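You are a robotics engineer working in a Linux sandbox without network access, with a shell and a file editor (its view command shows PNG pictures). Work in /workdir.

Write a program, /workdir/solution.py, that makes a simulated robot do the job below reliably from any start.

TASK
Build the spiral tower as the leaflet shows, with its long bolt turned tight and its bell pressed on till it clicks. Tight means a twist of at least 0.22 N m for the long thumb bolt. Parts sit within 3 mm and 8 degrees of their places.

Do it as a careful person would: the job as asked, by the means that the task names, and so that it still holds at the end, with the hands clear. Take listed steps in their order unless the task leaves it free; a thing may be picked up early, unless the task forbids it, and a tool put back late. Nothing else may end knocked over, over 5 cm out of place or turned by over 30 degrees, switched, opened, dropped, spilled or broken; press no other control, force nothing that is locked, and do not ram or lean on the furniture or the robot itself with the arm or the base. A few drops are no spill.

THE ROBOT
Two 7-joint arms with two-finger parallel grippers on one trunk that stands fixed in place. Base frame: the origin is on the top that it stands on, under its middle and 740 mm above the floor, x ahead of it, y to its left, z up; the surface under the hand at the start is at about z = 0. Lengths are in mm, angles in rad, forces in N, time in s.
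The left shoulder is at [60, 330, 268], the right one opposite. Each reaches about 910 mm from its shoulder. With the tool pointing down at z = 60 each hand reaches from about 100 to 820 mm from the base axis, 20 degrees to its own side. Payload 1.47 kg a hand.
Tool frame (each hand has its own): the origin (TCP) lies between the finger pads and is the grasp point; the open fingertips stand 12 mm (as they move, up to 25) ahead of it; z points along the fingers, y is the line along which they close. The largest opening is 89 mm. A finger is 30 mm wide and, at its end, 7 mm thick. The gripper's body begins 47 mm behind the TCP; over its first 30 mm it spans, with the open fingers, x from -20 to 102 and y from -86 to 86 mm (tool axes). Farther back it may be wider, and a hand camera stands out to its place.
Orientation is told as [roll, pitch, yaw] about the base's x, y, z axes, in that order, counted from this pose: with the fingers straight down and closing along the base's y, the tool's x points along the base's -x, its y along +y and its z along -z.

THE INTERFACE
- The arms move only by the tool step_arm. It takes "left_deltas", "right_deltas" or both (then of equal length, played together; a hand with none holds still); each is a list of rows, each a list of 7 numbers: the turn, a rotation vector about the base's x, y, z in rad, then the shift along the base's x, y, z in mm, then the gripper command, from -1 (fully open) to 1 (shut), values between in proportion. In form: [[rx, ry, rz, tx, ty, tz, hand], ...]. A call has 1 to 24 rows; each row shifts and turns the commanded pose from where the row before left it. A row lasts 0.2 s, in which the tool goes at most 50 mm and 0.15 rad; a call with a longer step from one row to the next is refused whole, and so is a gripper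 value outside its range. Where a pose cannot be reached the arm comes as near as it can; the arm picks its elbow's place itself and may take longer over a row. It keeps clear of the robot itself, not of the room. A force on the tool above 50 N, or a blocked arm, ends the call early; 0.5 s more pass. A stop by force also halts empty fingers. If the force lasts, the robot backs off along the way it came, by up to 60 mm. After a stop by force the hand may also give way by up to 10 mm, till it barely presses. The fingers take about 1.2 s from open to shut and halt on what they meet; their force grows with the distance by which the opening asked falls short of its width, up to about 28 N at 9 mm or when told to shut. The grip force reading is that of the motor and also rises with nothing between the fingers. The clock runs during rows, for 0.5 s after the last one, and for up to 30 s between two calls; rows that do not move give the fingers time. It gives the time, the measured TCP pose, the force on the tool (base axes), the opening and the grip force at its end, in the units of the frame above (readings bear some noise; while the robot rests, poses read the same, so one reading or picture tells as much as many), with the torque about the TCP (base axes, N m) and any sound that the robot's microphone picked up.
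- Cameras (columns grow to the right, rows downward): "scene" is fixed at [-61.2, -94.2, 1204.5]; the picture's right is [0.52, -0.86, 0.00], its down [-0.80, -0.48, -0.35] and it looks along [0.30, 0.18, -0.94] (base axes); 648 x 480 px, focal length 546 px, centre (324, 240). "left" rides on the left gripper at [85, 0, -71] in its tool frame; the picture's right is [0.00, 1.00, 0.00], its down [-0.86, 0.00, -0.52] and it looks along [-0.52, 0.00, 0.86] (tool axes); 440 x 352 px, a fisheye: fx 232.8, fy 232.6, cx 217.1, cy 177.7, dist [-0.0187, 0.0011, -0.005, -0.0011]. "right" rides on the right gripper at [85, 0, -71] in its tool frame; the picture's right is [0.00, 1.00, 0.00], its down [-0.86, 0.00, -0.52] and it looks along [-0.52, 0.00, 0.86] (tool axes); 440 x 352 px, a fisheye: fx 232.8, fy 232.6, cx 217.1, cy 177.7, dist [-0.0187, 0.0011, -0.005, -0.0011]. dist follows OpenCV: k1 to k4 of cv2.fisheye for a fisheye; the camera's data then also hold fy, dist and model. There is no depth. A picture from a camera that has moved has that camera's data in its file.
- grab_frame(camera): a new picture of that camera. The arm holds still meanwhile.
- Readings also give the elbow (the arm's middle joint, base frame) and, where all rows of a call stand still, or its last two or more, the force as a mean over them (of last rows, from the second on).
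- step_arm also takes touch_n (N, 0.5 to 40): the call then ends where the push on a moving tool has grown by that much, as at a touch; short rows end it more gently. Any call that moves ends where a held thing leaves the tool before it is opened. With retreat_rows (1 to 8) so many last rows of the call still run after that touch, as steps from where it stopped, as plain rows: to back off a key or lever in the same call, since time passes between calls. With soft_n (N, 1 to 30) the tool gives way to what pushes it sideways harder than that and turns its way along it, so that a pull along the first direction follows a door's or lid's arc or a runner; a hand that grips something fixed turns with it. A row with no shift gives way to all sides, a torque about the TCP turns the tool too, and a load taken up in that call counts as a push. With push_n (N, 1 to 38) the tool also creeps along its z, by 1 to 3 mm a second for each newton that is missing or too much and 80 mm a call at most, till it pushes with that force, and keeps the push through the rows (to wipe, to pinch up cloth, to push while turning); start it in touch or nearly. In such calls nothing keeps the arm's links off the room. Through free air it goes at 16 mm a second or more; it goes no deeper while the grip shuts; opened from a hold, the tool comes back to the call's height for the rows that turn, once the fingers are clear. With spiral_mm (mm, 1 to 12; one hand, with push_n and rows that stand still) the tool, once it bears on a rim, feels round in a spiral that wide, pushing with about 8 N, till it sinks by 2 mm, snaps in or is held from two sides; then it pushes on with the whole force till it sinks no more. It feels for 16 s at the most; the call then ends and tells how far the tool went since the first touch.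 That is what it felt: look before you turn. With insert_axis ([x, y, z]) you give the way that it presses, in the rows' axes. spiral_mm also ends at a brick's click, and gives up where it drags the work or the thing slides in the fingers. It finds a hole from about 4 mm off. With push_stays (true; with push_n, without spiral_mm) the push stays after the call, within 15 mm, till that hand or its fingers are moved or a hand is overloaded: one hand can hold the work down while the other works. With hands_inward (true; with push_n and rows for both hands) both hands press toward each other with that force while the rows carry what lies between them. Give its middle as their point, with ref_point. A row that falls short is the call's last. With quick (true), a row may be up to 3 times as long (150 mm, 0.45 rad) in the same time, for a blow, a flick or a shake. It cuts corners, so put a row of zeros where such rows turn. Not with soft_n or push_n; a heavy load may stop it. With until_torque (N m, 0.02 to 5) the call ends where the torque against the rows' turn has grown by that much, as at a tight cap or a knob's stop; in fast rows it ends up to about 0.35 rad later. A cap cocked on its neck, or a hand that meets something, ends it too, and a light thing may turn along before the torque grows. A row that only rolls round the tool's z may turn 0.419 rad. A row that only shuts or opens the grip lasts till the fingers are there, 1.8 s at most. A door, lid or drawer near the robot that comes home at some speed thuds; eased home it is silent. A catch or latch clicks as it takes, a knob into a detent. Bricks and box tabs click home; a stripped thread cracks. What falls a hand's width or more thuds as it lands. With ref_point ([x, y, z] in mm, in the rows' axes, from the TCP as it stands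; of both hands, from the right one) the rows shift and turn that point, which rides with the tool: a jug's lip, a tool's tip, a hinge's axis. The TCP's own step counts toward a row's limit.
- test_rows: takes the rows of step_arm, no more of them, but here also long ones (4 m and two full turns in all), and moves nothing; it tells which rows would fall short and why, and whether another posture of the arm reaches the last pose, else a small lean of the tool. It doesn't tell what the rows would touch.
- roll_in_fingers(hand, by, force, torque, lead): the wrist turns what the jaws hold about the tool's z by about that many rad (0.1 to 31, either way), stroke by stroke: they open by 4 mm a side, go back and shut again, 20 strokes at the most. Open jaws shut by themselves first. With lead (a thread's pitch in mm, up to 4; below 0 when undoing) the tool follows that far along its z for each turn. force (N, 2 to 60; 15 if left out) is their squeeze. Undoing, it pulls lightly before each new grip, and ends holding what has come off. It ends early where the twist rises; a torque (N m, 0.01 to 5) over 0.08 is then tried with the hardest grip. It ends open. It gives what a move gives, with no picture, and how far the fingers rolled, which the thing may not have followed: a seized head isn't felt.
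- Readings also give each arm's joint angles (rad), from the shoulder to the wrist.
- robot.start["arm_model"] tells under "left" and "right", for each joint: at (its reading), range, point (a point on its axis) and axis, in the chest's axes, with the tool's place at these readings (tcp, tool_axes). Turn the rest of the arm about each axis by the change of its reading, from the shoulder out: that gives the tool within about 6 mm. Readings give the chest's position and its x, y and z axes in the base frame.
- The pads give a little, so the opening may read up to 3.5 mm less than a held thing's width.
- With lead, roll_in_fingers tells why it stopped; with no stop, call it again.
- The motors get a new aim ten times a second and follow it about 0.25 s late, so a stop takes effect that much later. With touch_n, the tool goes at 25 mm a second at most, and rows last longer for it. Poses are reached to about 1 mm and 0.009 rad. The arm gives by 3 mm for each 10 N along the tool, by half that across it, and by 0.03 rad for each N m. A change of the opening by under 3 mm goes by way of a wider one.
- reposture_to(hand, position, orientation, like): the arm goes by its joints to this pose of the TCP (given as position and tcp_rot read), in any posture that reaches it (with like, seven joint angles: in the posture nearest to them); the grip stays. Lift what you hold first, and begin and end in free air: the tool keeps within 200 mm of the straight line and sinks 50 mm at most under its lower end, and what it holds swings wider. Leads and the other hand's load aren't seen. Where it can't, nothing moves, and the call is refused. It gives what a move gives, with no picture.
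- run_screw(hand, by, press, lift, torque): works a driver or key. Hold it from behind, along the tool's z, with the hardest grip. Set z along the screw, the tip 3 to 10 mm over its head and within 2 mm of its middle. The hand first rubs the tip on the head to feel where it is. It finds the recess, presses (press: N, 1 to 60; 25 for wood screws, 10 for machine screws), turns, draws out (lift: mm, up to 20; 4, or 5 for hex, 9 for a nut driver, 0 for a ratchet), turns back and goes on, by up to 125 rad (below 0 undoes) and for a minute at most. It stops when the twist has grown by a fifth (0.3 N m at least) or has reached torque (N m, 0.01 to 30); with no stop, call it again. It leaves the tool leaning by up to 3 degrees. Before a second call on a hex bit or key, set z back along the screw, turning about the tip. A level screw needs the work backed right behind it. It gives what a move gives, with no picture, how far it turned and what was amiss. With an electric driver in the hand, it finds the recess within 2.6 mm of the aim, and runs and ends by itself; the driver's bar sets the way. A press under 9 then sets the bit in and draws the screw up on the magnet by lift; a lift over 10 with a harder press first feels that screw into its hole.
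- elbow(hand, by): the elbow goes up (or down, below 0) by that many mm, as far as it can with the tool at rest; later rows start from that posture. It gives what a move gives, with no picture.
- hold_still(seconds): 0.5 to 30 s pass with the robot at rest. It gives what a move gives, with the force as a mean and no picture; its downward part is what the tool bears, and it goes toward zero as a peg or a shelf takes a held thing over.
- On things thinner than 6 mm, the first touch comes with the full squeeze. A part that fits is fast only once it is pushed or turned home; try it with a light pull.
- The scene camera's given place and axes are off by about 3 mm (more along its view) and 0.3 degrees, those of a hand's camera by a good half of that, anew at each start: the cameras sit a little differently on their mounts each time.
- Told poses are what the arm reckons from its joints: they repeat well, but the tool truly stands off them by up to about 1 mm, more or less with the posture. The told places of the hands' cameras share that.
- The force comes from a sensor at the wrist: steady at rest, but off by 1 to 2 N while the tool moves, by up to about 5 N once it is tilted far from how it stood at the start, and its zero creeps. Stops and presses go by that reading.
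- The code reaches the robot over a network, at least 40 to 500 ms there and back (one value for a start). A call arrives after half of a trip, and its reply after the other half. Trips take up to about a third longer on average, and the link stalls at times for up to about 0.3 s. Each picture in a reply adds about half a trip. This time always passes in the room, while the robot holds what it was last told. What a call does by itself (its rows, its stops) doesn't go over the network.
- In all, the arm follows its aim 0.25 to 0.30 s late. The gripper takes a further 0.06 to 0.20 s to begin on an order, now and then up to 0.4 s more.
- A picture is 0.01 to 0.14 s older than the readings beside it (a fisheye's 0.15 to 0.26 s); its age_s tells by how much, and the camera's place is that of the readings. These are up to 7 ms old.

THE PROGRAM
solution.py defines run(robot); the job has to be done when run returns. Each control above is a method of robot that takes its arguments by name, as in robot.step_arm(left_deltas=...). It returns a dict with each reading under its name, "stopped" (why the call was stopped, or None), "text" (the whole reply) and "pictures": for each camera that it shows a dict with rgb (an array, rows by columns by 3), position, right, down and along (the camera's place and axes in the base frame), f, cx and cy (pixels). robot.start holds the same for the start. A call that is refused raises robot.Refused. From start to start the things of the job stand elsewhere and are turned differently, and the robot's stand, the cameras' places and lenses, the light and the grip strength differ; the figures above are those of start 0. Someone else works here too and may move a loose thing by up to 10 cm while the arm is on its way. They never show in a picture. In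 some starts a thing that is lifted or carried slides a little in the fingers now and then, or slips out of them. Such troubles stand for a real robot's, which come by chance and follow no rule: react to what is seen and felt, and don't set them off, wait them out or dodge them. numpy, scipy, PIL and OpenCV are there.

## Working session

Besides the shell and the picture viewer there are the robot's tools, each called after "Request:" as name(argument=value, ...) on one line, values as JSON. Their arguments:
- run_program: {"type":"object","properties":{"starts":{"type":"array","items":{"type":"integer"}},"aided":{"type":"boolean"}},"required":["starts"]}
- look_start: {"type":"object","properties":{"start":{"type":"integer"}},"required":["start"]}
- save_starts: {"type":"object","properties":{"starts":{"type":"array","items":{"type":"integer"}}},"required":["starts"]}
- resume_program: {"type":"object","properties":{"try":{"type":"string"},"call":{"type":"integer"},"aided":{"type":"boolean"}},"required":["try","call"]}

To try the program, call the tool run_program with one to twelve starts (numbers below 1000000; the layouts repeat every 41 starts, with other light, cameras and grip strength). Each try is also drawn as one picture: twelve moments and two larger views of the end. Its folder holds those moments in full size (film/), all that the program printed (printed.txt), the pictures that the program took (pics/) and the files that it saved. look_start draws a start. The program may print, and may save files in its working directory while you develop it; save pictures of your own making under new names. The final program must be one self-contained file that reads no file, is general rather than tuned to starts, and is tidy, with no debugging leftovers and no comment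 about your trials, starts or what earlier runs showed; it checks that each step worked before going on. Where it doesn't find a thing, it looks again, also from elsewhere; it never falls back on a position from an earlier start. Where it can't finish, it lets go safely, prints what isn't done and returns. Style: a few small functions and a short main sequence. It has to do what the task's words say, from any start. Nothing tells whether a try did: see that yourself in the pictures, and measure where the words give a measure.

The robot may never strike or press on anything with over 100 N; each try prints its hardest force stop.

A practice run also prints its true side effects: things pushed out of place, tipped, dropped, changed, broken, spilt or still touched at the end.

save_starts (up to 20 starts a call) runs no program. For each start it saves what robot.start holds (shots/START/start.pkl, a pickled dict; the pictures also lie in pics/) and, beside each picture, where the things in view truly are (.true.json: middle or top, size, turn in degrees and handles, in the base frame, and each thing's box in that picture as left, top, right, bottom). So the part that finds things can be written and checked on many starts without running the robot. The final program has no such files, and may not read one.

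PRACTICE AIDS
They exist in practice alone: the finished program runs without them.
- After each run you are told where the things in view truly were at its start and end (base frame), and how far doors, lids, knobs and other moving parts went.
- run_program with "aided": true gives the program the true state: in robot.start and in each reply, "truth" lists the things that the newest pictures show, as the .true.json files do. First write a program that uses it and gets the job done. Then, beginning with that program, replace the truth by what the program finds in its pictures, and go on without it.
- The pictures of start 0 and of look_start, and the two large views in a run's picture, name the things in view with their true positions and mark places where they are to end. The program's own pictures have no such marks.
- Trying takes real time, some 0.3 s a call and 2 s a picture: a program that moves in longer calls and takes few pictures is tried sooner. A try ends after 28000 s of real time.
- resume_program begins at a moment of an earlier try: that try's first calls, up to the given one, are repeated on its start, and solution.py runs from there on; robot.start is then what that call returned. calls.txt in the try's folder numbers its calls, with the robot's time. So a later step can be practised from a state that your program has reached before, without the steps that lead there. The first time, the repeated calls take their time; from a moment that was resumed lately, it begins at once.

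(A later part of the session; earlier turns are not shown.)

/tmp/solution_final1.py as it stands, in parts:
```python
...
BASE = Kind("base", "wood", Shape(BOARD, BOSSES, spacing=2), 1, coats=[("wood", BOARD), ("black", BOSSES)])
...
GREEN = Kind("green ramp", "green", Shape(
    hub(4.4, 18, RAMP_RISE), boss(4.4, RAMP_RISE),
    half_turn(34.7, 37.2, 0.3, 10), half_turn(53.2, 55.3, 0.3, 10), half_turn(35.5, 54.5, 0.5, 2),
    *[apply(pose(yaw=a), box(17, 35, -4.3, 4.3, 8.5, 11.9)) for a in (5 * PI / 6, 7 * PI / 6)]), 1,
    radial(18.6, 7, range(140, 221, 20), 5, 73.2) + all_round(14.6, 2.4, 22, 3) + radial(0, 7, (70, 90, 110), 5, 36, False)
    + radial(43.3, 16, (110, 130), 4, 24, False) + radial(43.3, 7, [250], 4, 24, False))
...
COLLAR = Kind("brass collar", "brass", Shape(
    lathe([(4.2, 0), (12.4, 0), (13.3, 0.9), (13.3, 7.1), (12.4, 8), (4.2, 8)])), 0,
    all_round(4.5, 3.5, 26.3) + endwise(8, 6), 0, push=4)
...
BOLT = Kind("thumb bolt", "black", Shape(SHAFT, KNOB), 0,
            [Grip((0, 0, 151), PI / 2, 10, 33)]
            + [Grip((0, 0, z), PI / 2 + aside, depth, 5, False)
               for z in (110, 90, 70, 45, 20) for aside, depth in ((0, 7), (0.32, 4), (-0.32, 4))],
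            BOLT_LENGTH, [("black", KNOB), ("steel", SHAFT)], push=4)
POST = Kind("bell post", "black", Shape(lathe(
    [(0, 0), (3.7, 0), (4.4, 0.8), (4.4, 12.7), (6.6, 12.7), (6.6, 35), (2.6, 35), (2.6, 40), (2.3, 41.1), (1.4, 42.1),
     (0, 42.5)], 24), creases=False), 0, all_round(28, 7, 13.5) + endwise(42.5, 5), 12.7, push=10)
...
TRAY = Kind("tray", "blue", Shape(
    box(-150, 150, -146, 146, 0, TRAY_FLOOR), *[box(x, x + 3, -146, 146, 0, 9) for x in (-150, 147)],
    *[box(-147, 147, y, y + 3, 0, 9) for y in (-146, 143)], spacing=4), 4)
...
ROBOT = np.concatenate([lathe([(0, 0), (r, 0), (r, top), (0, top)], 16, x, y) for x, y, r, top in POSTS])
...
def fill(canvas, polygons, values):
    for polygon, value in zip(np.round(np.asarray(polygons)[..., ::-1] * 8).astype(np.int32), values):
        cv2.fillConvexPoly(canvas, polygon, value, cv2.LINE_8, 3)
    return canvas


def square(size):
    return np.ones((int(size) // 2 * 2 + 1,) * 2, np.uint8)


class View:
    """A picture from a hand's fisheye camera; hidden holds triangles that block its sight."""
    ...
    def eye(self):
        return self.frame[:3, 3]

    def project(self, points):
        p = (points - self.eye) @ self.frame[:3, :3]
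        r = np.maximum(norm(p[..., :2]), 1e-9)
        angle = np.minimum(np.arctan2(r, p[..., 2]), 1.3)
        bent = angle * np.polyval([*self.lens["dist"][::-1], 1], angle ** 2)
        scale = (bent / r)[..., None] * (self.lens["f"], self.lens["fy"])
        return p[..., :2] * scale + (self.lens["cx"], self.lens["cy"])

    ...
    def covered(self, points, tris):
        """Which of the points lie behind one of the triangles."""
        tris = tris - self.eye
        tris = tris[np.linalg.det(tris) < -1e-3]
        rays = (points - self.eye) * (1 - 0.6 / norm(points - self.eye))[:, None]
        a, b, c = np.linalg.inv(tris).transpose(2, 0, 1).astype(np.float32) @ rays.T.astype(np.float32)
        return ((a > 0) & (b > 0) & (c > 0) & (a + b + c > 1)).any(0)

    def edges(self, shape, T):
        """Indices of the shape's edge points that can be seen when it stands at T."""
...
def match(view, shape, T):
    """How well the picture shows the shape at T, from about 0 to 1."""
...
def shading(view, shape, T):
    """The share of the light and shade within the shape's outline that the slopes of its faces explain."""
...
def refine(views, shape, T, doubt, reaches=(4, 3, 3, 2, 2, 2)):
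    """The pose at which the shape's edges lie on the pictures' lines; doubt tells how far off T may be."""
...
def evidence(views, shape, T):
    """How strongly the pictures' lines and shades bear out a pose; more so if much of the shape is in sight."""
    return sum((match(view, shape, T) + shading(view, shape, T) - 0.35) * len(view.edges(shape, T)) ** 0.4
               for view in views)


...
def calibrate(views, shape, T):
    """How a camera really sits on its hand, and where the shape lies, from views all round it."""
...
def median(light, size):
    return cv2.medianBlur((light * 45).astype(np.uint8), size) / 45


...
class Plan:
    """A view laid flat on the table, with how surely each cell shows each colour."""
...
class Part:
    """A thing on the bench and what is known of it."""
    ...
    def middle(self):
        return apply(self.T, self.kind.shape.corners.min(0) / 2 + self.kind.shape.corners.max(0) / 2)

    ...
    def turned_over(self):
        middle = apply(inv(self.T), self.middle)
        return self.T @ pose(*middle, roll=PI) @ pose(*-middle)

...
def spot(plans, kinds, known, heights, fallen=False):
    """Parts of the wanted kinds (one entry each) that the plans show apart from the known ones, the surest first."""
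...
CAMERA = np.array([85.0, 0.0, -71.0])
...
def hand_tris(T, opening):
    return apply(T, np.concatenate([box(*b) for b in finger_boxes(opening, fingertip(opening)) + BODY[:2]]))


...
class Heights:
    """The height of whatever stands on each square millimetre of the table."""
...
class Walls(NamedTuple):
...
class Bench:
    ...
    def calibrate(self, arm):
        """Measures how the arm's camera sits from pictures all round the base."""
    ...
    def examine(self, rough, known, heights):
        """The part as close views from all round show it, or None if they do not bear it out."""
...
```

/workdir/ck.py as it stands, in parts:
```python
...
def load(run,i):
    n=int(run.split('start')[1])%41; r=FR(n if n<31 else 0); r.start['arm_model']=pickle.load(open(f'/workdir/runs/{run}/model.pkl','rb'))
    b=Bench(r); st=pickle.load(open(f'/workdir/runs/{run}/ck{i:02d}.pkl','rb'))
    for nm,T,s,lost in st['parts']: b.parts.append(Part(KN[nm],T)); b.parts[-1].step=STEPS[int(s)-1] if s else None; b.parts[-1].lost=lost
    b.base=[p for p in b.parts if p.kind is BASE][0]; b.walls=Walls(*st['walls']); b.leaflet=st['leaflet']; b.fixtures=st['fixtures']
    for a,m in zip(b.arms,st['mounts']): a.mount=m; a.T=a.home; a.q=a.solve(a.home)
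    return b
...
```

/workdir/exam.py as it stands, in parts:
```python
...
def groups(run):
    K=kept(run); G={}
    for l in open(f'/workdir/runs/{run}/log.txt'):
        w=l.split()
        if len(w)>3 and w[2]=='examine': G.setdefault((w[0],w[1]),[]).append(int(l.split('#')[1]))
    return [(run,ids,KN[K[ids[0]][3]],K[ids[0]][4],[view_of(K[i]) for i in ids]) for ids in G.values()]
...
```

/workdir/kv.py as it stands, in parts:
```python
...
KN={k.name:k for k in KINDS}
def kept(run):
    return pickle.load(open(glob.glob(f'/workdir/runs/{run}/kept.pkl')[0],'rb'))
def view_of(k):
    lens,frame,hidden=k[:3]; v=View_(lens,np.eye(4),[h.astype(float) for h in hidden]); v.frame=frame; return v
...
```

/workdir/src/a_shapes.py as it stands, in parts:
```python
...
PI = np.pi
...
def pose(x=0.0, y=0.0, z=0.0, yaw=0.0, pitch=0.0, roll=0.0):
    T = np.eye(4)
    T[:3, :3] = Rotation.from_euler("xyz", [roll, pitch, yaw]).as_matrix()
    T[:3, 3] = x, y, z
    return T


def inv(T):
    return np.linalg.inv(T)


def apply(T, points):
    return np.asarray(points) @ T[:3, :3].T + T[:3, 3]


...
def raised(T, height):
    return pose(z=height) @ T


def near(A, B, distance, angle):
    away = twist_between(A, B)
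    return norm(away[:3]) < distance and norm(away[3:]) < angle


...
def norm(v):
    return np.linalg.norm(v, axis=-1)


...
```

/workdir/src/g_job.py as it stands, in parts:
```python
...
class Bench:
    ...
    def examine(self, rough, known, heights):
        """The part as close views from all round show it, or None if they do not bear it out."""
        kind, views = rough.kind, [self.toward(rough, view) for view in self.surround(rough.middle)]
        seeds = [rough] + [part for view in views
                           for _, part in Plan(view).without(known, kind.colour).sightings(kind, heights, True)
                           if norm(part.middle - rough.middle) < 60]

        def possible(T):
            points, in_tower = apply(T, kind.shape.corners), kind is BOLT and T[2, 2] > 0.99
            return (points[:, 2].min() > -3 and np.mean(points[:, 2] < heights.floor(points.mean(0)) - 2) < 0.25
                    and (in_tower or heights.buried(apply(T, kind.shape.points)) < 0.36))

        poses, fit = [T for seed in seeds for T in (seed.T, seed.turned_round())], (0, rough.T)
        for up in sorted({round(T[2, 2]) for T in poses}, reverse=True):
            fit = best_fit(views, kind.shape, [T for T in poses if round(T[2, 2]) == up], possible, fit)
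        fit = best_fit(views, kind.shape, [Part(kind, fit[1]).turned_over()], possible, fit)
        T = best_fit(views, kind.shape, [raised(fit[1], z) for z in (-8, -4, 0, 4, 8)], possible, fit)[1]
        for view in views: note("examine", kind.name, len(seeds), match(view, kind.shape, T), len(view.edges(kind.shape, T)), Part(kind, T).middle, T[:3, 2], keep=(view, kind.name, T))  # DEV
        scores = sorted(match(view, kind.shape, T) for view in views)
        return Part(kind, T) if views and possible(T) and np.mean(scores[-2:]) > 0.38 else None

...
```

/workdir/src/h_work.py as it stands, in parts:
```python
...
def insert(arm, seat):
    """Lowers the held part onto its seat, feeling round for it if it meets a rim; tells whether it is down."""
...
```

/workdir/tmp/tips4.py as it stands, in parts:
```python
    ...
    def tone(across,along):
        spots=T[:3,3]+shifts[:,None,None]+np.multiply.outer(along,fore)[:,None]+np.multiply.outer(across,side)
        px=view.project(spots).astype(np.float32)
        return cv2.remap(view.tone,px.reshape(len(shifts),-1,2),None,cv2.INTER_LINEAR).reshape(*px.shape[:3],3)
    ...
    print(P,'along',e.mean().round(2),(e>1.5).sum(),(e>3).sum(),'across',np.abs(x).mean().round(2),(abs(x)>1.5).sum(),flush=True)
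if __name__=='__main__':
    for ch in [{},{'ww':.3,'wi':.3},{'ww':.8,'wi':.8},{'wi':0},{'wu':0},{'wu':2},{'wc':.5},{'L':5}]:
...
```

View /workdir/tmp/m.png

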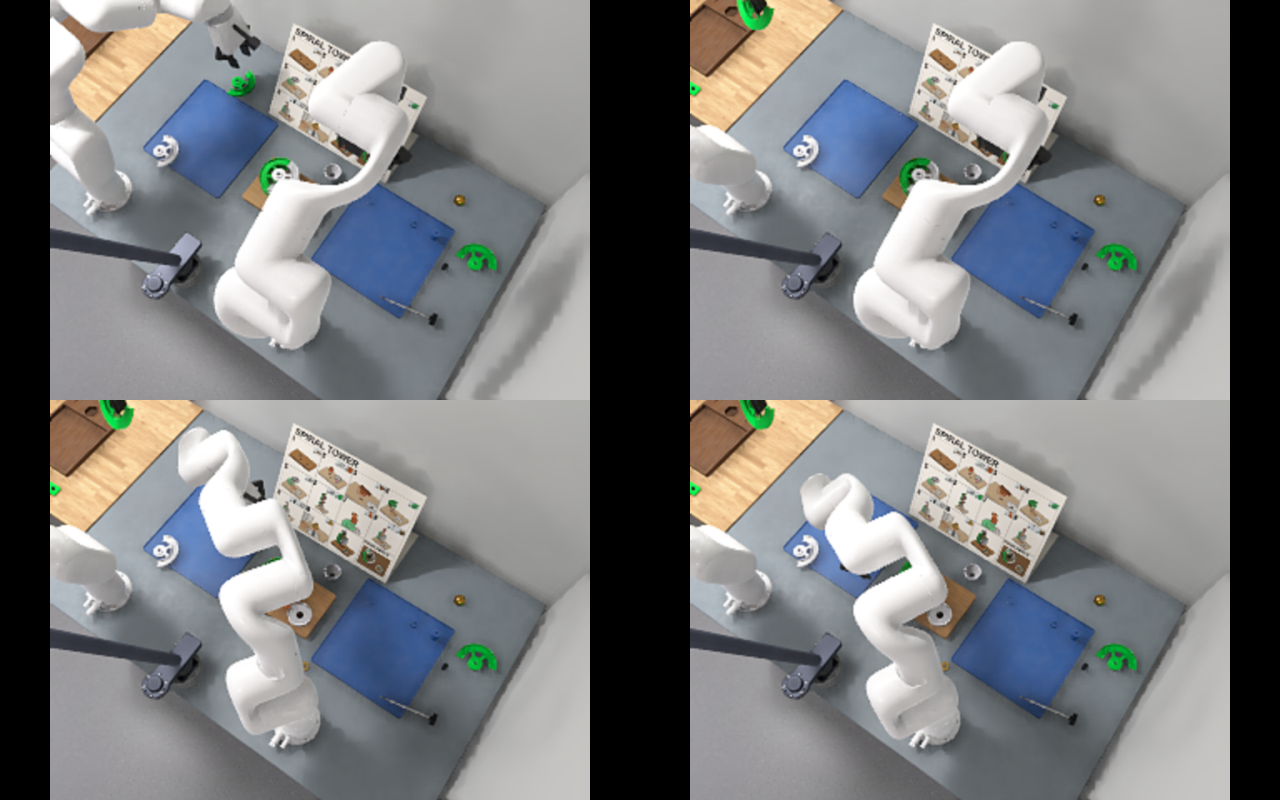

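```bash
cd /workdir/runs/034_start34 && cat pics/376_left.json | cut -c1-600; echo; python - <<'E'
import glob,json,re,os
from PIL import Image,ImageDraw
fs=sorted(glob.glob('pics/*.png'),key=lambda f:int(re.findall(r'/(\d+)_',f)[0]))[3:]
gr=[l.split() for l in open('calls.txt') if 'grab' in l]
print(len(fs),len(gr))
T=[(f,g[0],float(g[1])) for f,g in zip(fs,gr)]
sel=[t for t in T if 530<t[2]<720 and 'left' in t[0]][:8]+[t for t in T if 1480<t[2]<1830 and 'left' in t[0]][-12:]
print([(os.path.basename(a),b,c) for a,b,c in sel])
o=Image.new('RGB',(5*300,4*240))
for i,(f,c,t) in enumerate(sel):
    im=Image.open(f).convert('RGB').resize((300,240)); ImageDraw.Draw(im).text((4,4),f'call {c} {t}s',fill='yellow'); o.paste(im,((i%5)*300,(i//5)*240))
o.save('/workdir/tmp/m.png')
E
```

```text
{"position": [475.5, 14.0, 105.2], "right": [-0.6932, -0.7208, -0.0003], "down": [-0.0882, 0.0845, 0.9926], "along": [-0.7153, 0.6881, -0.1221], "f": 232.8, "cx": 217.1, "cy": 177.7, "fy": 232.6, "dist": [-0.0187, 0.0011, -0.005, -0.0011], "model": "fisheye", "age_s": 0.2}

234 234
[('360_left.png', '324', 537.3), ('371_left.png', '334', 577.5), ('376_left.png', '339', 587.8), ('388_left.png', '350', 604.7), ('391_left.png', '353', 609.2), ('394_left.png', '356', 616.2), ('404_left.png', '365', 662.4), ('412_left.png', '372', 696.4), ('726_left.png', '672', 1661.5), ('729_left.png', '675', 1668.4), ('732_left.png', '678', 1672.0), ('750_left.png', '695', 1724.2), ('753_left.png', '698', 1727.9), ('756_left.png', '701', 1730.6), ('759_left.png', '704', 1738.7), ('767_left.png', '712', 1752.2), ('771_left.png', '716', 1786.5), ('779_left.png', '723', 1796.6), ('784_left.png', '728', 1805.2), ('793_left.png', '737', 1814.8)]
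```

View /workdir/tmp/m.png

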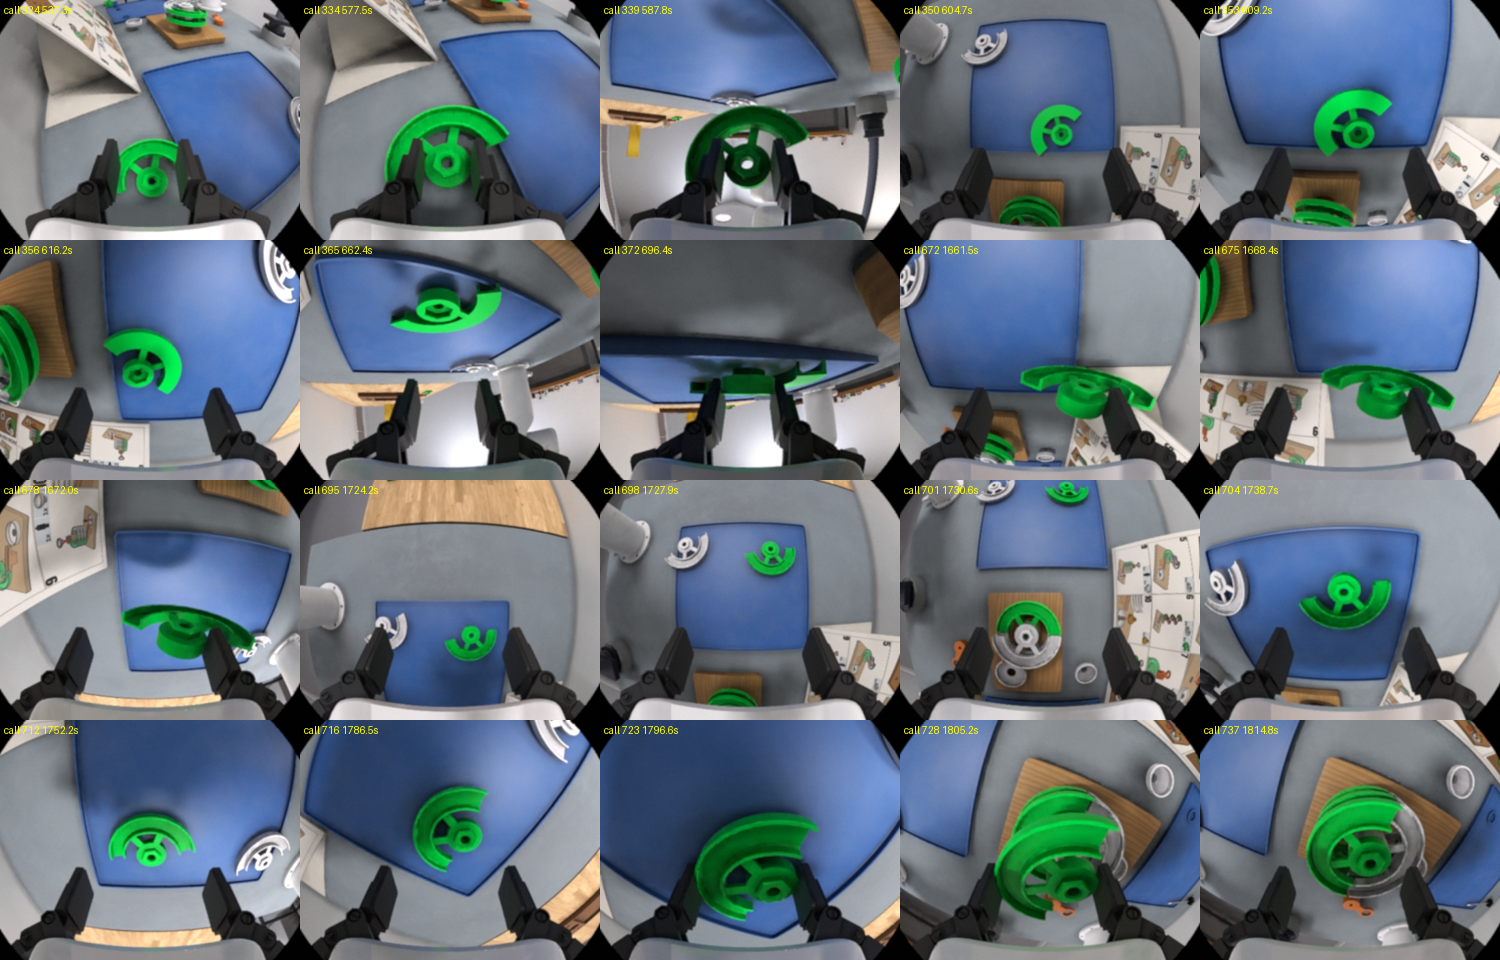

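```bash
cd /workdir/runs/034_start34 && python - <<'E'
import glob,json,re,os
from PIL import Image,ImageDraw
fs=sorted(glob.glob('pics/*.png'),key=lambda f:int(re.findall(r'/(\d+)_',f)[0]))[3:]
gr=[l.split() for l in open('calls.txt') if 'grab' in l]
T=[(f,g[0],float(g[1])) for f,g in zip(fs,gr)]
sel=[t for t in T if 420<t[2]<540][-9:]+[t for t in T if 690<t[2]<760][:3]
print([(os.path.basename(a),b,c) for a,b,c in sel])
o=Image.new('RGB',(4*396,3*317))
for i,(f,c,t) in enumerate(sel):
    im=Image.open(f).convert('RGB').resize((396,317)); ImageDraw.Draw(im).text((4,4),f'call {c} {t}s',fill='yellow'); o.paste(im,((i%4)*396,(i//4)*317))
o.save('/workdir/tmp/m.png')
E
awk '$1>=270 && $1<=324 || $1>=365 && $1<=395' calls.txt | awk '{printf "%s:%s:%s ", $1,$2,substr($4,1,4)}'
```

```text
[('311_left.png', '278', 438.2), ('318_left.png', '285', 446.5), ('325_left.png', '291', 455.8), ('332_left.png', '298', 465.7), ('341_left.png', '306', 481.6), ('344_left.png', '309', 485.7), ('350_right.png', '315', 494.9), ('355_left.png', '320', 503.1), ('360_left.png', '324', 537.3), ('412_left.png', '372', 696.4), ('417_left.png', '377', 704.1), ('427_left.png', '387', 721.7)]
270:427.8:step 271:429.7:step 272:430.5:step 273:430.6:grab 274:432.9:step 275:436.3:repo 276:437.3:step 277:438.1:step 278:438.2:grab 279:439.5:step 280:442.3:step 281:443.1:step 282:444.7:step 283:445.7:step 284:446.5:step 285:446.5:grab 286:449.2:step 287:451.0:step 288:453.2:repo 289:454.9:step 290:455.7:step 291:455.8:grab 292:458.2:step 293:460.2:step 294:461.0:step 295:462.9:step 296:464.9:step 297:465.6:step 298:465.7:grab 299:469.1:step 300:471.4:repo 301:473.1:step 302:474.1:step 303:478.8:repo 304:480.7:step 305:481.5:step 306:481.6:grab 307:484.9:repo 308:485.6:step 309:485.7:grab 310:488.6:repo 311:491.5:repo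 312:492.5:step 313:494.1:step 314:494.9:step 315:494.9:grab 316:496.6:step 317:499.4:repo 318:502.2:repo 319:503.0:step 320:503.1:grab 321:534.5:step 322:536.4:repo 323:537.2:step 324:537.3:grab 365:662.4:grab 366:689.3:step 367:691.4:step 368:692.2:step 369:694.3:step 370:695.5:step 371:696.3:step 372:696.4:grab 373:698.7:step 374:702.3:repo 375:703.3:step 376:704.1:step 377:704.1:grab 378:706.6:step 379:708.4:step 380:709.6:step 381:710.8:step 382:711.8:step 383:718.3:repo 384:719.3:step 385:720.9:step 386:721.7:step 387:721.7:grab 388:725.4:repo 389:726.2:step 390:726.3:grab 391:732.4:repo 392:733.2:step 393:733.3:grab 394:736.9:repo 395:740.5:repo 
```

View /workdir/tmp/m.png

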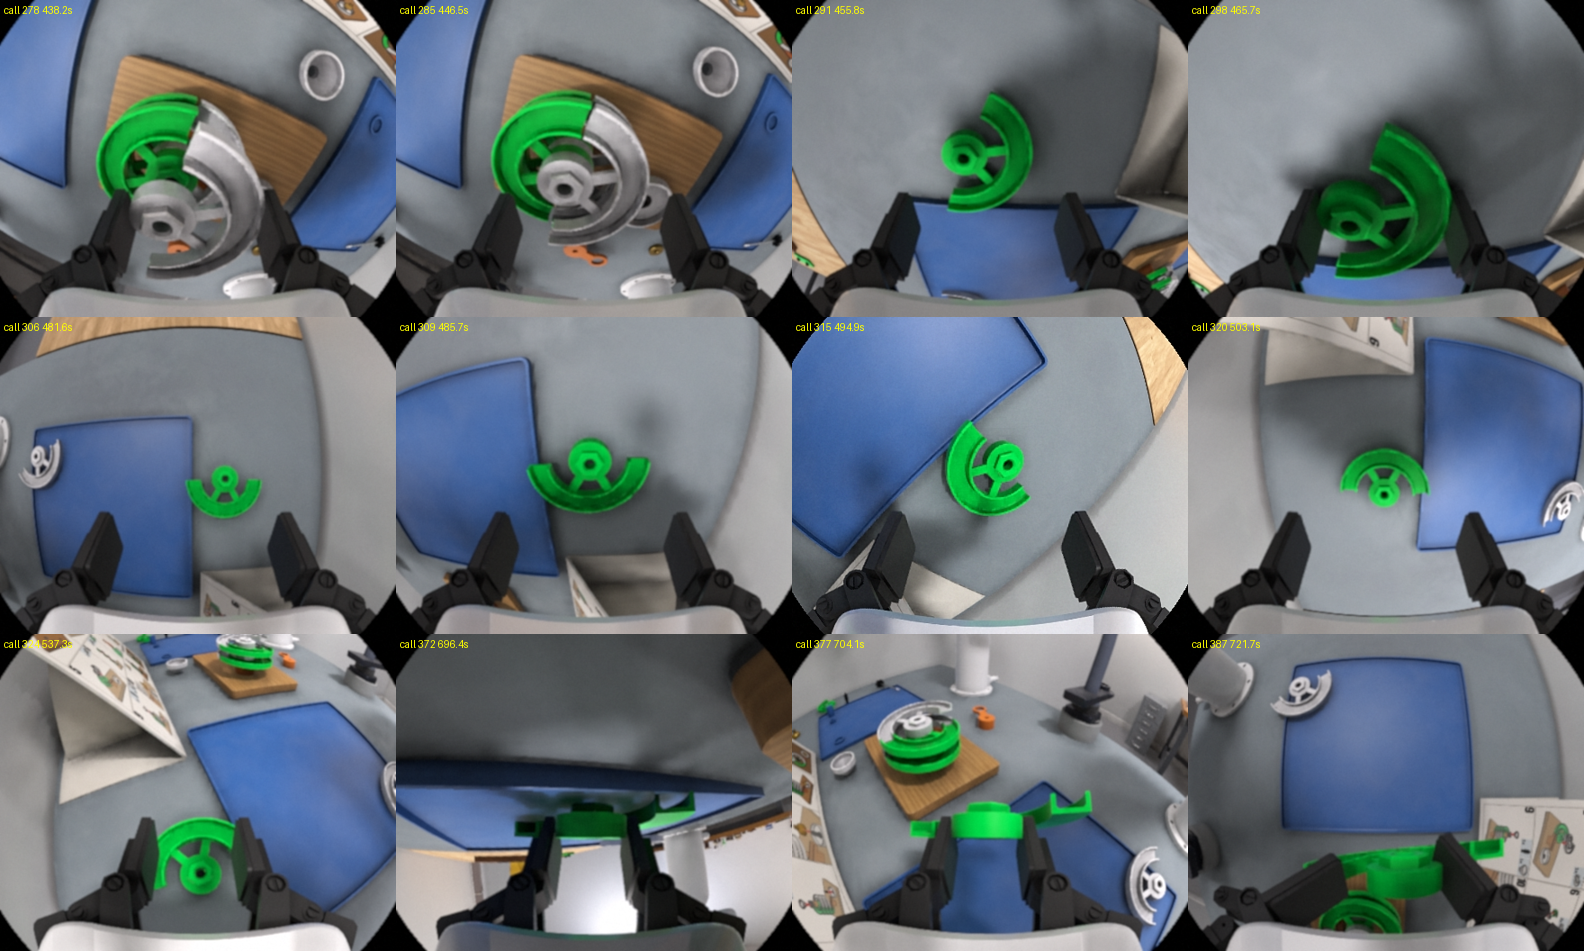

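```bash
cd /workdir && cat > tmp/x34.py <<'E'
from ck import *
import json,time
from PIL import Image
D='/workdir/runs/034_start34/pics/'
class A: pass
arms={s:A() for s in('left','right')}
for a in arms.values(): a.mount=np.eye(4)
C=np.eye(4); C[:3,:3]=Rotation.from_matrix(np.array([[0,1,0],[-.8576,0,-.5143],[-.5143,0,.8576]]).T).as_matrix(); C[:3,3]=CAMERA
def V(n,w=89):
    j=json.load(open(D+n+'.json')); j['rgb']=np.array(Image.open(D+n+'.png').convert('RGB')); a=arms[n.split('_')[1]]
    v=View(j,a,[]); v.hidden=[hand_tris(v.told@inv(C),w),ROBOT]; return v
B=pose(333,-109,0,-PI/2)
for s,ns in (('left',['031','034','038','041']),('right',['046','050','053','057'])):
    vs=[V(n+'_'+s) for n in ns]; arms[s].mount,T=calibrate(vs,BASE.shape,B); print(s,T[:3,3].round(1),[round(float(match(v,BASE.shape,T)),2) for v in vs])
views=[V(n) for n in('344_left','350_right','355_left')]; top=V('341_left')
H=Heights([ROBOT,apply(pose(390,200),TRAY.shape.tris)],Walls(-800,700,700))
if __name__=='__main__':
    import dev
    roughs=spot([Plan(top)],[GREEN]*2,[],H,fallen=True); print([(r.middle.round(),r.T[2,2].round(2)) for r in roughs])
    b=A(); b.toward=lambda p,v:v; b.surround=lambda p:views
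    bf=dev.best_fit
    def spy(views,shape,poses,possible,rival):
        r=bf(views,shape,poses,possible,rival); print('  best_fit',len(poses),round(poses[0][2,2],2),'->',round(r[0],2),r[1][:3,3].round(1),r[1][:3,2].round(2),[(round(float(match(v,shape,r[1])),2),round(float(shading(v,shape,r[1])),2),len(v.edges(shape,r[1]))) for v in views]); return r
    dev.best_fit=spy
    for k in range(3):
        t=time.time(); p=Bench.examine(b,roughs[0],[],H); print(p and (p.middle.round(),p.T[:3,2].round(2)),time.time()-t)
E
OMP_NUM_THREADS=1 ./py tmp/x34.py
```

```text
left [ 332.3 -108.8   -0. ] [0.75, 0.76, 0.78, 0.73]
right [ 333.2 -108.2    0.1] [0.79, 0.79, 0.76, 0.77]
[(array([563., 231.,   7.]), np.float64(-0.99))]
  best_fit 6 1.0 -> 24.14 [561.8 250.3   0.1] [-0.02 -0.01  1.  ] [(0.66, 0.19, 937), (0.67, 0.24, 879), (0.64, 0.23, 899)]
  best_fit 18 0.0 -> 24.14 [561.8 250.3   0.1] [-0.02 -0.01  1.  ] [(0.66, 0.19, 937), (0.67, 0.24, 879), (0.64, 0.23, 899)]
  best_fit 8 -0.99 -> 32.01 [561.1 249.8  18.5] [ 0.08 -0.   -1.  ] [(0.59, 0.52, 1011), (0.67, 0.07, 956), (0.68, 0.55, 973)]
  best_fit 1 1.0 -> 32.01 [561.1 249.8  18.5] [ 0.08 -0.   -1.  ] [(0.59, 0.52, 1011), (0.67, 0.07, 956), (0.68, 0.55, 973)]
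  best_fit 5 -1.0 -> 32.01 [561.1 249.8  18.5] [ 0.08 -0.   -1.  ] [(0.59, 0.52, 1011), (0.67, 0.07, 956), (0.68, 0.55, 973)]
(array([562., 231.,   8.]), array([ 0.08, -0.  , -1.  ])) 54.811365365982056
  best_fit 6 1.0 -> 24.14 [561.8 250.3   0.1] [-0.02 -0.01  1.  ] [(0.66, 0.19, 937), (0.67, 0.24, 879), (0.64, 0.23, 899)]
  best_fit 18 0.0 -> 24.14 [561.8 250.3   0.1] [-0.02 -0.01  1.  ] [(0.66, 0.19, 937), (0.67, 0.24, 879), (0.64, 0.23, 899)]
  best_fit 8 -0.99 -> 32.01 [561.1 249.8  18.5] [ 0.08 -0.   -1.  ] [(0.59, 0.52, 1011), (0.67, 0.07, 956), (0.68, 0.55, 973)]
  best_fit 1 1.0 -> 32.01 [561.1 249.8  18.5] [ 0.08 -0.   -1.  ] [(0.59, 0.52, 1011), (0.67, 0.07, 956), (0.68, 0.55, 973)]
  best_fit 5 -1.0 -> 32.01 [561.1 249.8  18.5] [ 0.08 -0.   -1.  ] [(0.59, 0.52, 1011), (0.67, 0.07, 956), (0.68, 0.55, 973)]
(array([562., 231.,   8.]), array([ 0.08, -0.  , -1.  ])) 64.77434659004211
  best_fit 6 1.0 -> 24.14 [561.8 250.3   0.1] [-0.02 -0.01  1.  ] [(0.66, 0.19, 937), (0.67, 0.24, 879), (0.64, 0.23, 899)]
  best_fit 18 0.0 -> 24.14 [561.8 250.3   0.1] [-0.02 -0.01  1.  ] [(0.66, 0.19, 937), (0.67, 0.24, 879), (0.64, 0.23, 899)]
  best_fit 8 -0.99 -> 32.01 [561.1 249.8  18.5] [ 0.08 -0.   -1.  ] [(0.59, 0.52, 1011), (0.67, 0.07, 956), (0.68, 0.55, 973)]
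  best_fit 1 1.0 -> 32.01 [561.1 249.8  18.5] [ 0.08 -0.   -1.  ] [(0.59, 0.52, 1011), (0.67, 0.07, 956), (0.68, 0.55, 973)]
  best_fit 5 -1.0 -> 32.01 [561.1 249.8  18.5] [ 0.08 -0.   -1.  ] [(0.59, 0.52, 1011), (0.67, 0.07, 956), (0.68, 0.55, 973)]
(array([562., 231.,   8.]), array([ 0.08, -0.  , -1.  ])) 67.04733633995056
```

```bash
cd /workdir && cat > tmp/x34b.py <<'E'
import sys; sys.path.insert(0,'/workdir/tmp')
from x34 import *
sh=GREEN.shape
up=max((refine(views,sh,pose(561.8,250.3,0,y),[3,3,3,.1,.1,.2],(8,6,5,4,3,2,2)) for y in np.arange(1,2.2,.1)),key=lambda T:evidence(views,sh,T))
dn=max((refine(views,sh,pose(561.1,249.8,18.5,y)@pose(roll=PI),[3,3,3,.1,.1,.2],(8,6,5,4,3,2,2)) for y in np.arange(1,2.2,.1)),key=lambda T:evidence(views,sh,T))
pickle.dump((up,dn),open('tmp/x34.pkl','wb'))
print(evidence(views,sh,up),evidence(views,sh,dn))
rows=[]
for v in views:
    c=v.project(Part(GREEN,up).middle).astype(int); x0,y0=c-75; row=[]
    crop=lambda im: cv2.resize(np.ascontiguousarray(im[y0:y0+150,x0:x0+150]),(375,375),interpolation=cv2.INTER_CUBIC)
    row.append(crop(v.lens['rgb']))
    t=v.tone.mean(2); row.append(crop(np.dstack([np.clip((t-150)*6,0,255).astype(np.uint8)]*3)))
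    for T in (up,dn):
        im=crop(v.lens['rgb']).copy()
        for p in v.project(apply(T,sh.points[v.edges(sh,T)])): cv2.circle(im,tuple(((p-(x0,y0)+.5)*2.5).astype(int)),0,(255,0,255),-1)
        row.append(im)
    rows.append(np.hstack(row))
cv2.imwrite('tmp/m.png',np.vstack(rows)[...,::-1])
E
OMP_NUM_THREADS=1 ./py tmp/x34b.py; ls tmp/t3.py exam.py; cat exam.py | head -60
```

```text
left [ 332.3 -108.8   -0. ] [0.75, 0.76, 0.78, 0.73]
right [ 333.2 -108.2    0.1] [0.79, 0.79, 0.76, 0.77]
24.27245288689685 27.446354594024122
exam.py
tmp/t3.py
"""offline: all examine groups of some runs"""
from kv import *
import re
def groups(run):
    K=kept(run); G={}
    for l in open(f'/workdir/runs/{run}/log.txt'):
        w=l.split()
        if len(w)>3 and w[2]=='examine': G.setdefault((w[0],w[1]),[]).append(int(l.split('#')[1]))
    return [(run,ids,KN[K[ids[0]][3]],K[ids[0]][4],[view_of(K[i]) for i in ids]) for ids in G.values()]
def flipx(kind,T):
    m=Part(kind,np.eye(4)).middle; return T@pose(*m)@pose(roll=PI)@pose(*-m)
if __name__=='__main__':
  for run in sys.argv[1:]:
    for run,ids,kind,T,views in groups(run):
        if kind.shape is not GREEN.shape: continue
        out=[]
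        for S in (T,flipx(kind,T)):
            B=best_fit(views,kind.shape,[S,raised(S,3),raised(S,-3)],lambda T:True)
            out.append(f'up{B[2,2]:5.2f} low{apply(B,kind.shape.corners)[:,2].min():5.1f} ev{evidence(views,kind.shape,B):5.0f} m'+str(np.array([match(v,kind.shape,B) for v in views])))
        print(run[-7:],ids[0],f'was up{T[2,2]:5.2f} ev{evidence(views,kind.shape,T):5.0f} |',' | '.join(out),flush=True)
def step_of(run,i):
    s=0
    for l in open(f'/workdir/runs/{run}/log.txt'):
        if '=== step' in l: s=int(l.split()[4])
        if l.strip().endswith(f'#{i}'): return s
def real(run,ids,kind,T,views):
    """the real examine on kept views"""
    import ck
    b=ck.load(run,step_of(run,ids[0])); b.surround=lambda p:views; b.toward=lambda p,v:v
    me=min((p for p in b.parts if p.kind is kind and not p.step),key=lambda p:(not p.lost,norm(p.middle-b.base.middle))); me.lost=True
    for v in views: v.hidden=[h for h in v.hidden]
    return b.examine(Part(kind,T),[p for p in b.parts if not p.lost],b.heights())
```

View /workdir/tmp/m.png

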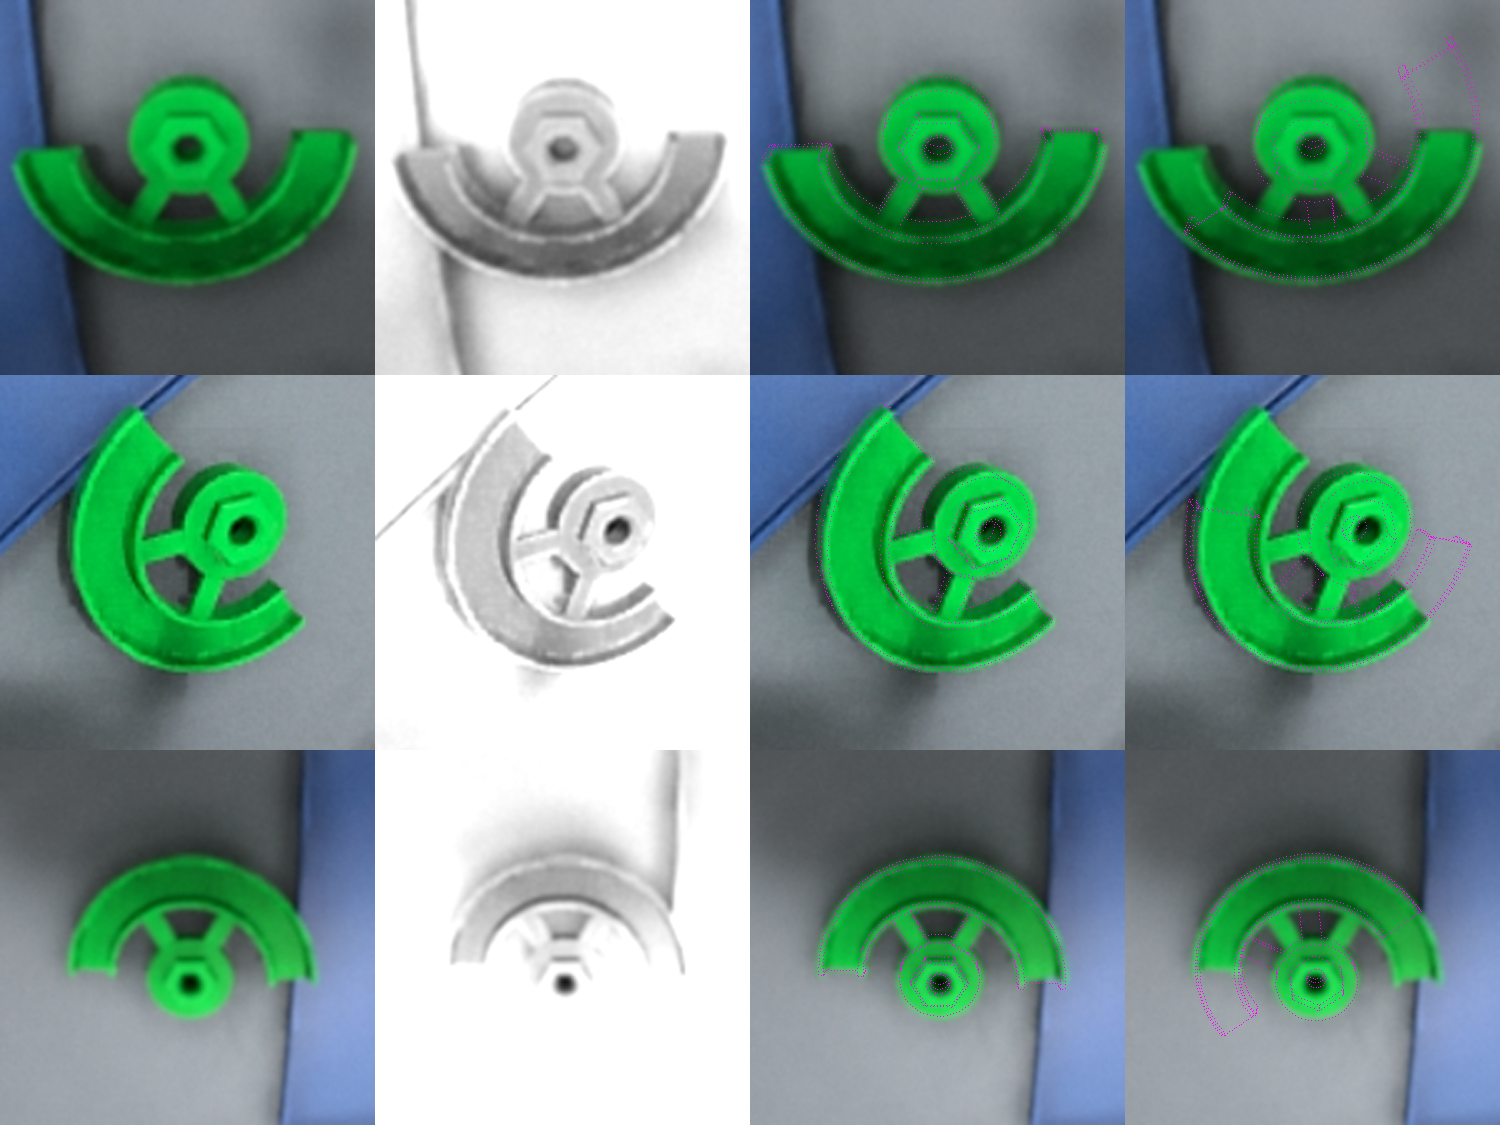

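```bash
cd /workdir && cat kv.py | head -30; grep -c "examine" runs/0{20,21,22,23,24,25,26,27,28,30,31,33}_*/log.txt 2>/dev/null | grep -v ":0" | tr '\n' ' '; grep -h " examine " runs/0{23,24,25,26,27,28,30,31,33}_*/log.txt | awk '{print $4,($5 ~ /^[a-z]/ ? $5 : "")}' | sort | uniq -c; nproc
```

```text
"""kv.py RUN i j k ... [half=60] [raw] -> tmp/k.png"""
from dev import *
KN={k.name:k for k in KINDS}
def kept(run):
    return pickle.load(open(glob.glob(f'/workdir/runs/{run}/kept.pkl')[0],'rb'))
def view_of(k):
    lens,frame,hidden=k[:3]; v=View_(lens,np.eye(4),[h.astype(float) for h in hidden]); v.frame=frame; return v
def crop(v,shapes,half=None,n=380,ctr=None):
    pts=np.concatenate([v.project(apply(T,s.corners)) for s,T in shapes[:1]])
    c=(pts.min(0)+pts.max(0))/2 if ctr is None else v.project(np.array(ctr,float)); h=half or max(np.ptp(pts,axis=0).max()*.62,25)
    sc=n/2/h; M=np.array([[sc,0,n/2-sc*c[0]],[0,sc,n/2-sc*c[1]]])
    im=vlib.gam(cv2.warpAffine(np.ascontiguousarray(v.lens['rgb'][...,::-1]),M,(n,n),flags=cv2.INTER_CUBIC),.75); ov=im.copy()
    for s,T in shapes:
        for p in v.project(apply(T,s.points[v.edges(s,T)])): cv2.circle(ov,tuple(int(x) for x in M@[*p,1]),1,(255,0,255),-1)
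    return im,ov
import json
CAMF=np.eye(4); CAMF[:3,:3]=np.array([[0,1,0],[-.857,0,-.515],[-.515,0,.857]]).T; CAMF[:3,3]=CAMERA
def pic(f,w=89,M=np.eye(4)):
    c={k:(np.array(v) if isinstance(v,list) else v) for k,v in json.load(open(f[:-4]+'.json')).items()}; c['rgb']=cv2.imread(f)[...,::-1].copy()
    v=View_(c,M); v.hidden=[hand_tris(v.told@inv(CAMF),w),ROBOT]; return v
def pics(run): return [f for f in sorted(glob.glob(f'/workdir/runs/{run}/pics/*.png')) if not f.split('/')[-1].startswith('000')]
if __name__=='__main__':
    K=kept(sys.argv[1]); half=[float(a[5:]) for a in sys.argv if a.startswith('half=')]; ims=[]
    for i in [int(a) for a in sys.argv[2:] if a.isdigit()]:
        v=view_of(K[i]); im,ov=crop(v,[(KN[K[i][3]].shape,K[i][4])],half[0] if half else None)
        cv2.putText(ov,str(i),(5,15),0,.5,(0,255,255)); ims+=[ov] if 'ov' in sys.argv else [im] if 'raw' in sys.argv else [im,ov]
    cv2.imwrite('/workdir/tmp/k.png',vlib.grid(ims,min(4,len(ims))))
runs/020_start10/log.txt:33 runs/020_start11/log.txt:32 runs/020_start2/log.txt:61 runs/020_start4/log.txt:54 runs/020_start6/log.txt:15 runs/020_start9/log.txt:45 runs/023_start12/log.txt:33 runs/023_start13/log.txt:15 runs/023_start14/log.txt:30 runs/023_start15/log.txt:15 runs/023_start16/log.txt:9 runs/023_start17/log.txt:54 runs/023_start18/log.txt:18 runs/023_start19/log.txt:27 runs/024_start17/log.txt:12 runs/024_start20/log.txt:12 runs/024_start21/log.txt:6 runs/024_start23/log.txt:21 runs/024_start28/log.txt:6 runs/024_start7/log.txt:3 runs/027_start23/log.txt:3 runs/027_start26/log.txt:18 runs/027_start28/log.txt:3 runs/027_start29/log.txt:18 runs/027_start30/log.txt:3 runs/028_start45/log.txt:6 runs/028_start47/log.txt:3 runs/028_start51/log.txt:3 runs/028_start52/log.txt:6 runs/028_start54/log.txt:3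 runs/028_start55/log.txt:20 runs/030_start59/log.txt:6 runs/030_start82/log.txt:3 runs/030_start83/log.txt:12 runs/030_start87/log.txt:3 runs/030_start98/log.txt:3 runs/031_start212/log.txt:3 runs/031_start258/log.txt:6 runs/031_start304/log.txt:6 runs/031_start390/log.txt:3 runs/031_start517/log.txt:27 runs/033_start82/log.txt:9      21 bell 
     65 bell post
     12 brass collar
      6 catch cup
     51 chute 
     57 foot drum
     24 funnel 
     24 funnel bracket
     99 green ramp
     30 thumb bolt
     27 white ramp
2grep: runs/026_*/log.txt: No such file or directory
```

```bash
cd /workdir && cat > tmp/s1.py <<'E'
from exam import *
part=int(sys.argv[1]); out=[]
runs=[r.split('/')[-1] for r in sorted(glob.glob('/workdir/runs/0[23][0-9]_*')) if r.split('/')[-1][:3]>='023' and os.path.exists(r+'/kept.pkl')]
for run in runs[part::2]:
    try: G=groups(run)
    except Exception as e: print(run,e); continue
    last=None
    for _,ids,kind,T,views in G:
        if kind in(COLLAR,BOLT,POST) or np.mean(sorted(match(v,kind.shape,T) for v in views)[-2:])<.42: continue
        if last is not None and near(last,T,3,.1): continue
        last=T; F0=Part(kind,T).turned_over(); sp=3*np.repeat([3.5,min(0.15,7/norm(kind.shape.corners-kind.shape.centre).max())],3)
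        Fs=[refine(views,kind.shape,raised(F0,z),sp,(8,6,5,4,3,2,2)) for z in(-4,0,4)]
        out.append((run,ids[0],kind.name,T,Fs,[(v.lens,v.frame,[h.astype('f') for h in v.hidden]) for v in views]))
pickle.dump(out,open(f'tmp/s1_{part}.pkl','wb')); print(len(out))
E
time (OMP_NUM_THREADS=1 timeout 400 ./py tmp/s1.py 0 & OMP_NUM_THREADS=1 timeout 400 ./py tmp/s1.py 1; wait)
cat > tmp/s2.py <<'E'
import sys; sys.path.insert(0,'/workdir/tmp')
from exam import *
import x34
S=[(r,i,KN[k],T,Fs,[view_of(v) for v in vs]) for p in(0,1) for r,i,k,T,Fs,vs in pickle.load(open(f'tmp/s1_{p}.pkl','rb'))]
up,dn=pickle.load(open('tmp/x34.pkl','rb')); F0=Part(GREEN,up).turned_over()
S.append(('034_start34',0,GREEN,up,[refine(x34.views,GREEN.shape,raised(F0,z),[10,10,10,.4,.4,.4],(8,6,5,4,3,2,2)) for z in(-4,0,4)]+[dn],x34.views))
def shades(view,shape,T):
    tris, normals = apply(T, shape.tris), shape.normals @ T[:3, :3].T
    order = np.argsort(-norm(tris.mean(1) - view.eye))
    order = order[np.linalg.det(tris[order] - view.eye) < 0]
    hidden = np.any([view.covered(tris[order].mean(1), other) for other in view.hidden], 0)
    canvas = np.zeros(view.rgb.shape[:2], np.float32)
    face = fill(canvas, view.project(tris[order])[..., ::-1], ((order + 1) * ~hidden).tolist()).astype(int)
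    inside = cv2.erode(np.uint8(face > 0), square(3)) > 0
    if inside.sum() < 60: return np.zeros(5)
    slopes = np.c_[normals, normals[:, 2] ** 2][face - 1].astype(np.float32) * (face > 0)[..., None]
    L=np.dstack([cv2.GaussianBlur(slopes,(0,0),.9),view.tone.mean(2)]).astype('f')
    res=lambda X,t: np.var(t-X@np.linalg.lstsq(X,t,rcond=None)[0])
    one=np.ones(inside.sum()); X,t=L[inside][:,:4],L[inside][:,4]
    out=[1-res(np.c_[X,one],t)/(t.var()+.1)]
    p=np.argwhere(inside); p=(p-p.mean(0))/p.std(); P=np.c_[one,p,p**2,p.prod(1)]
    out.append(1-(res(np.c_[X,P],t)+.1)/(res(P,t)+.1))
    for s in(3,5,8):
        m=inside.astype('f')[...,None]; Hp=(L-cv2.GaussianBlur(L*m,(0,0),s)/(cv2.GaussianBlur(m,(0,0),s)[...,None]+1e-6))[inside]
        out.append(1-(res(Hp[:,:4],Hp[:,4])+.1)/(Hp[:,4].var()+.1))
    return np.array(out)
def ev(views,sh,T): return sum((match(v,sh,T)+np.r_[shades(v,sh,T),.35]-.35)*len(v.edges(sh,T))**.4 for v in views)
R=[]
for r,i,k,T,Fs,vs in S:
    a=ev(vs,k.shape,T); b=np.max([ev(vs,k.shape,F) for F in Fs],0); R.append((r,i,k.name,T[2,2],a,b))
pickle.dump(R,open('tmp/s2.pkl','wb'))
np.set_printoptions(precision=0,suppress=True,linewidth=200)
for r,i,k,z,a,b in sorted(R,key=lambda x:(x[2],x[3])):
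    if (a-b)[:5].min()<5: print(k,r,i,round(z,2),a[0].round(),a-b)
M=np.array([a-b for *_,a,b in R]); print(len(R),'neg',(M<0).sum(0),'<3',(M<3).sum(0),'median',np.median(M,0))
E
time OMP_NUM_THREADS=1 ./py tmp/s2.py
```

```text
30
34
left [ 332.3 -108.8   -0. ] [0.75, 0.76, 0.78, 0.73]
right [ 333.2 -108.2    0.1] [0.79, 0.79, 0.76, 0.77]
green ramp 023_start12 33 -1.0 28.0 [-0.  1. -5. -2. -1.  6.]
green ramp 023_start12 107 -0.99 22.0 [4. 2. 1. 2. 1. 4.]
green ramp 023_start12 40 1.0 10.0 [ 3.  4.  4.  4.  3. -1.]
green ramp 034_start34 0 1.0 24.0 [-3. 10. 13. 12. 10. -2.]
65 neg [ 2  0  1  1  1 30] <3 [ 3  2  2  2  2 31] median [15. 17. 20. 19. 18.  5.]
real	0m19.986s
user	0m32.123s
sys	0m2.215s

real	0m37.228s
user	0m36.474s
sys	0m0.716s
```

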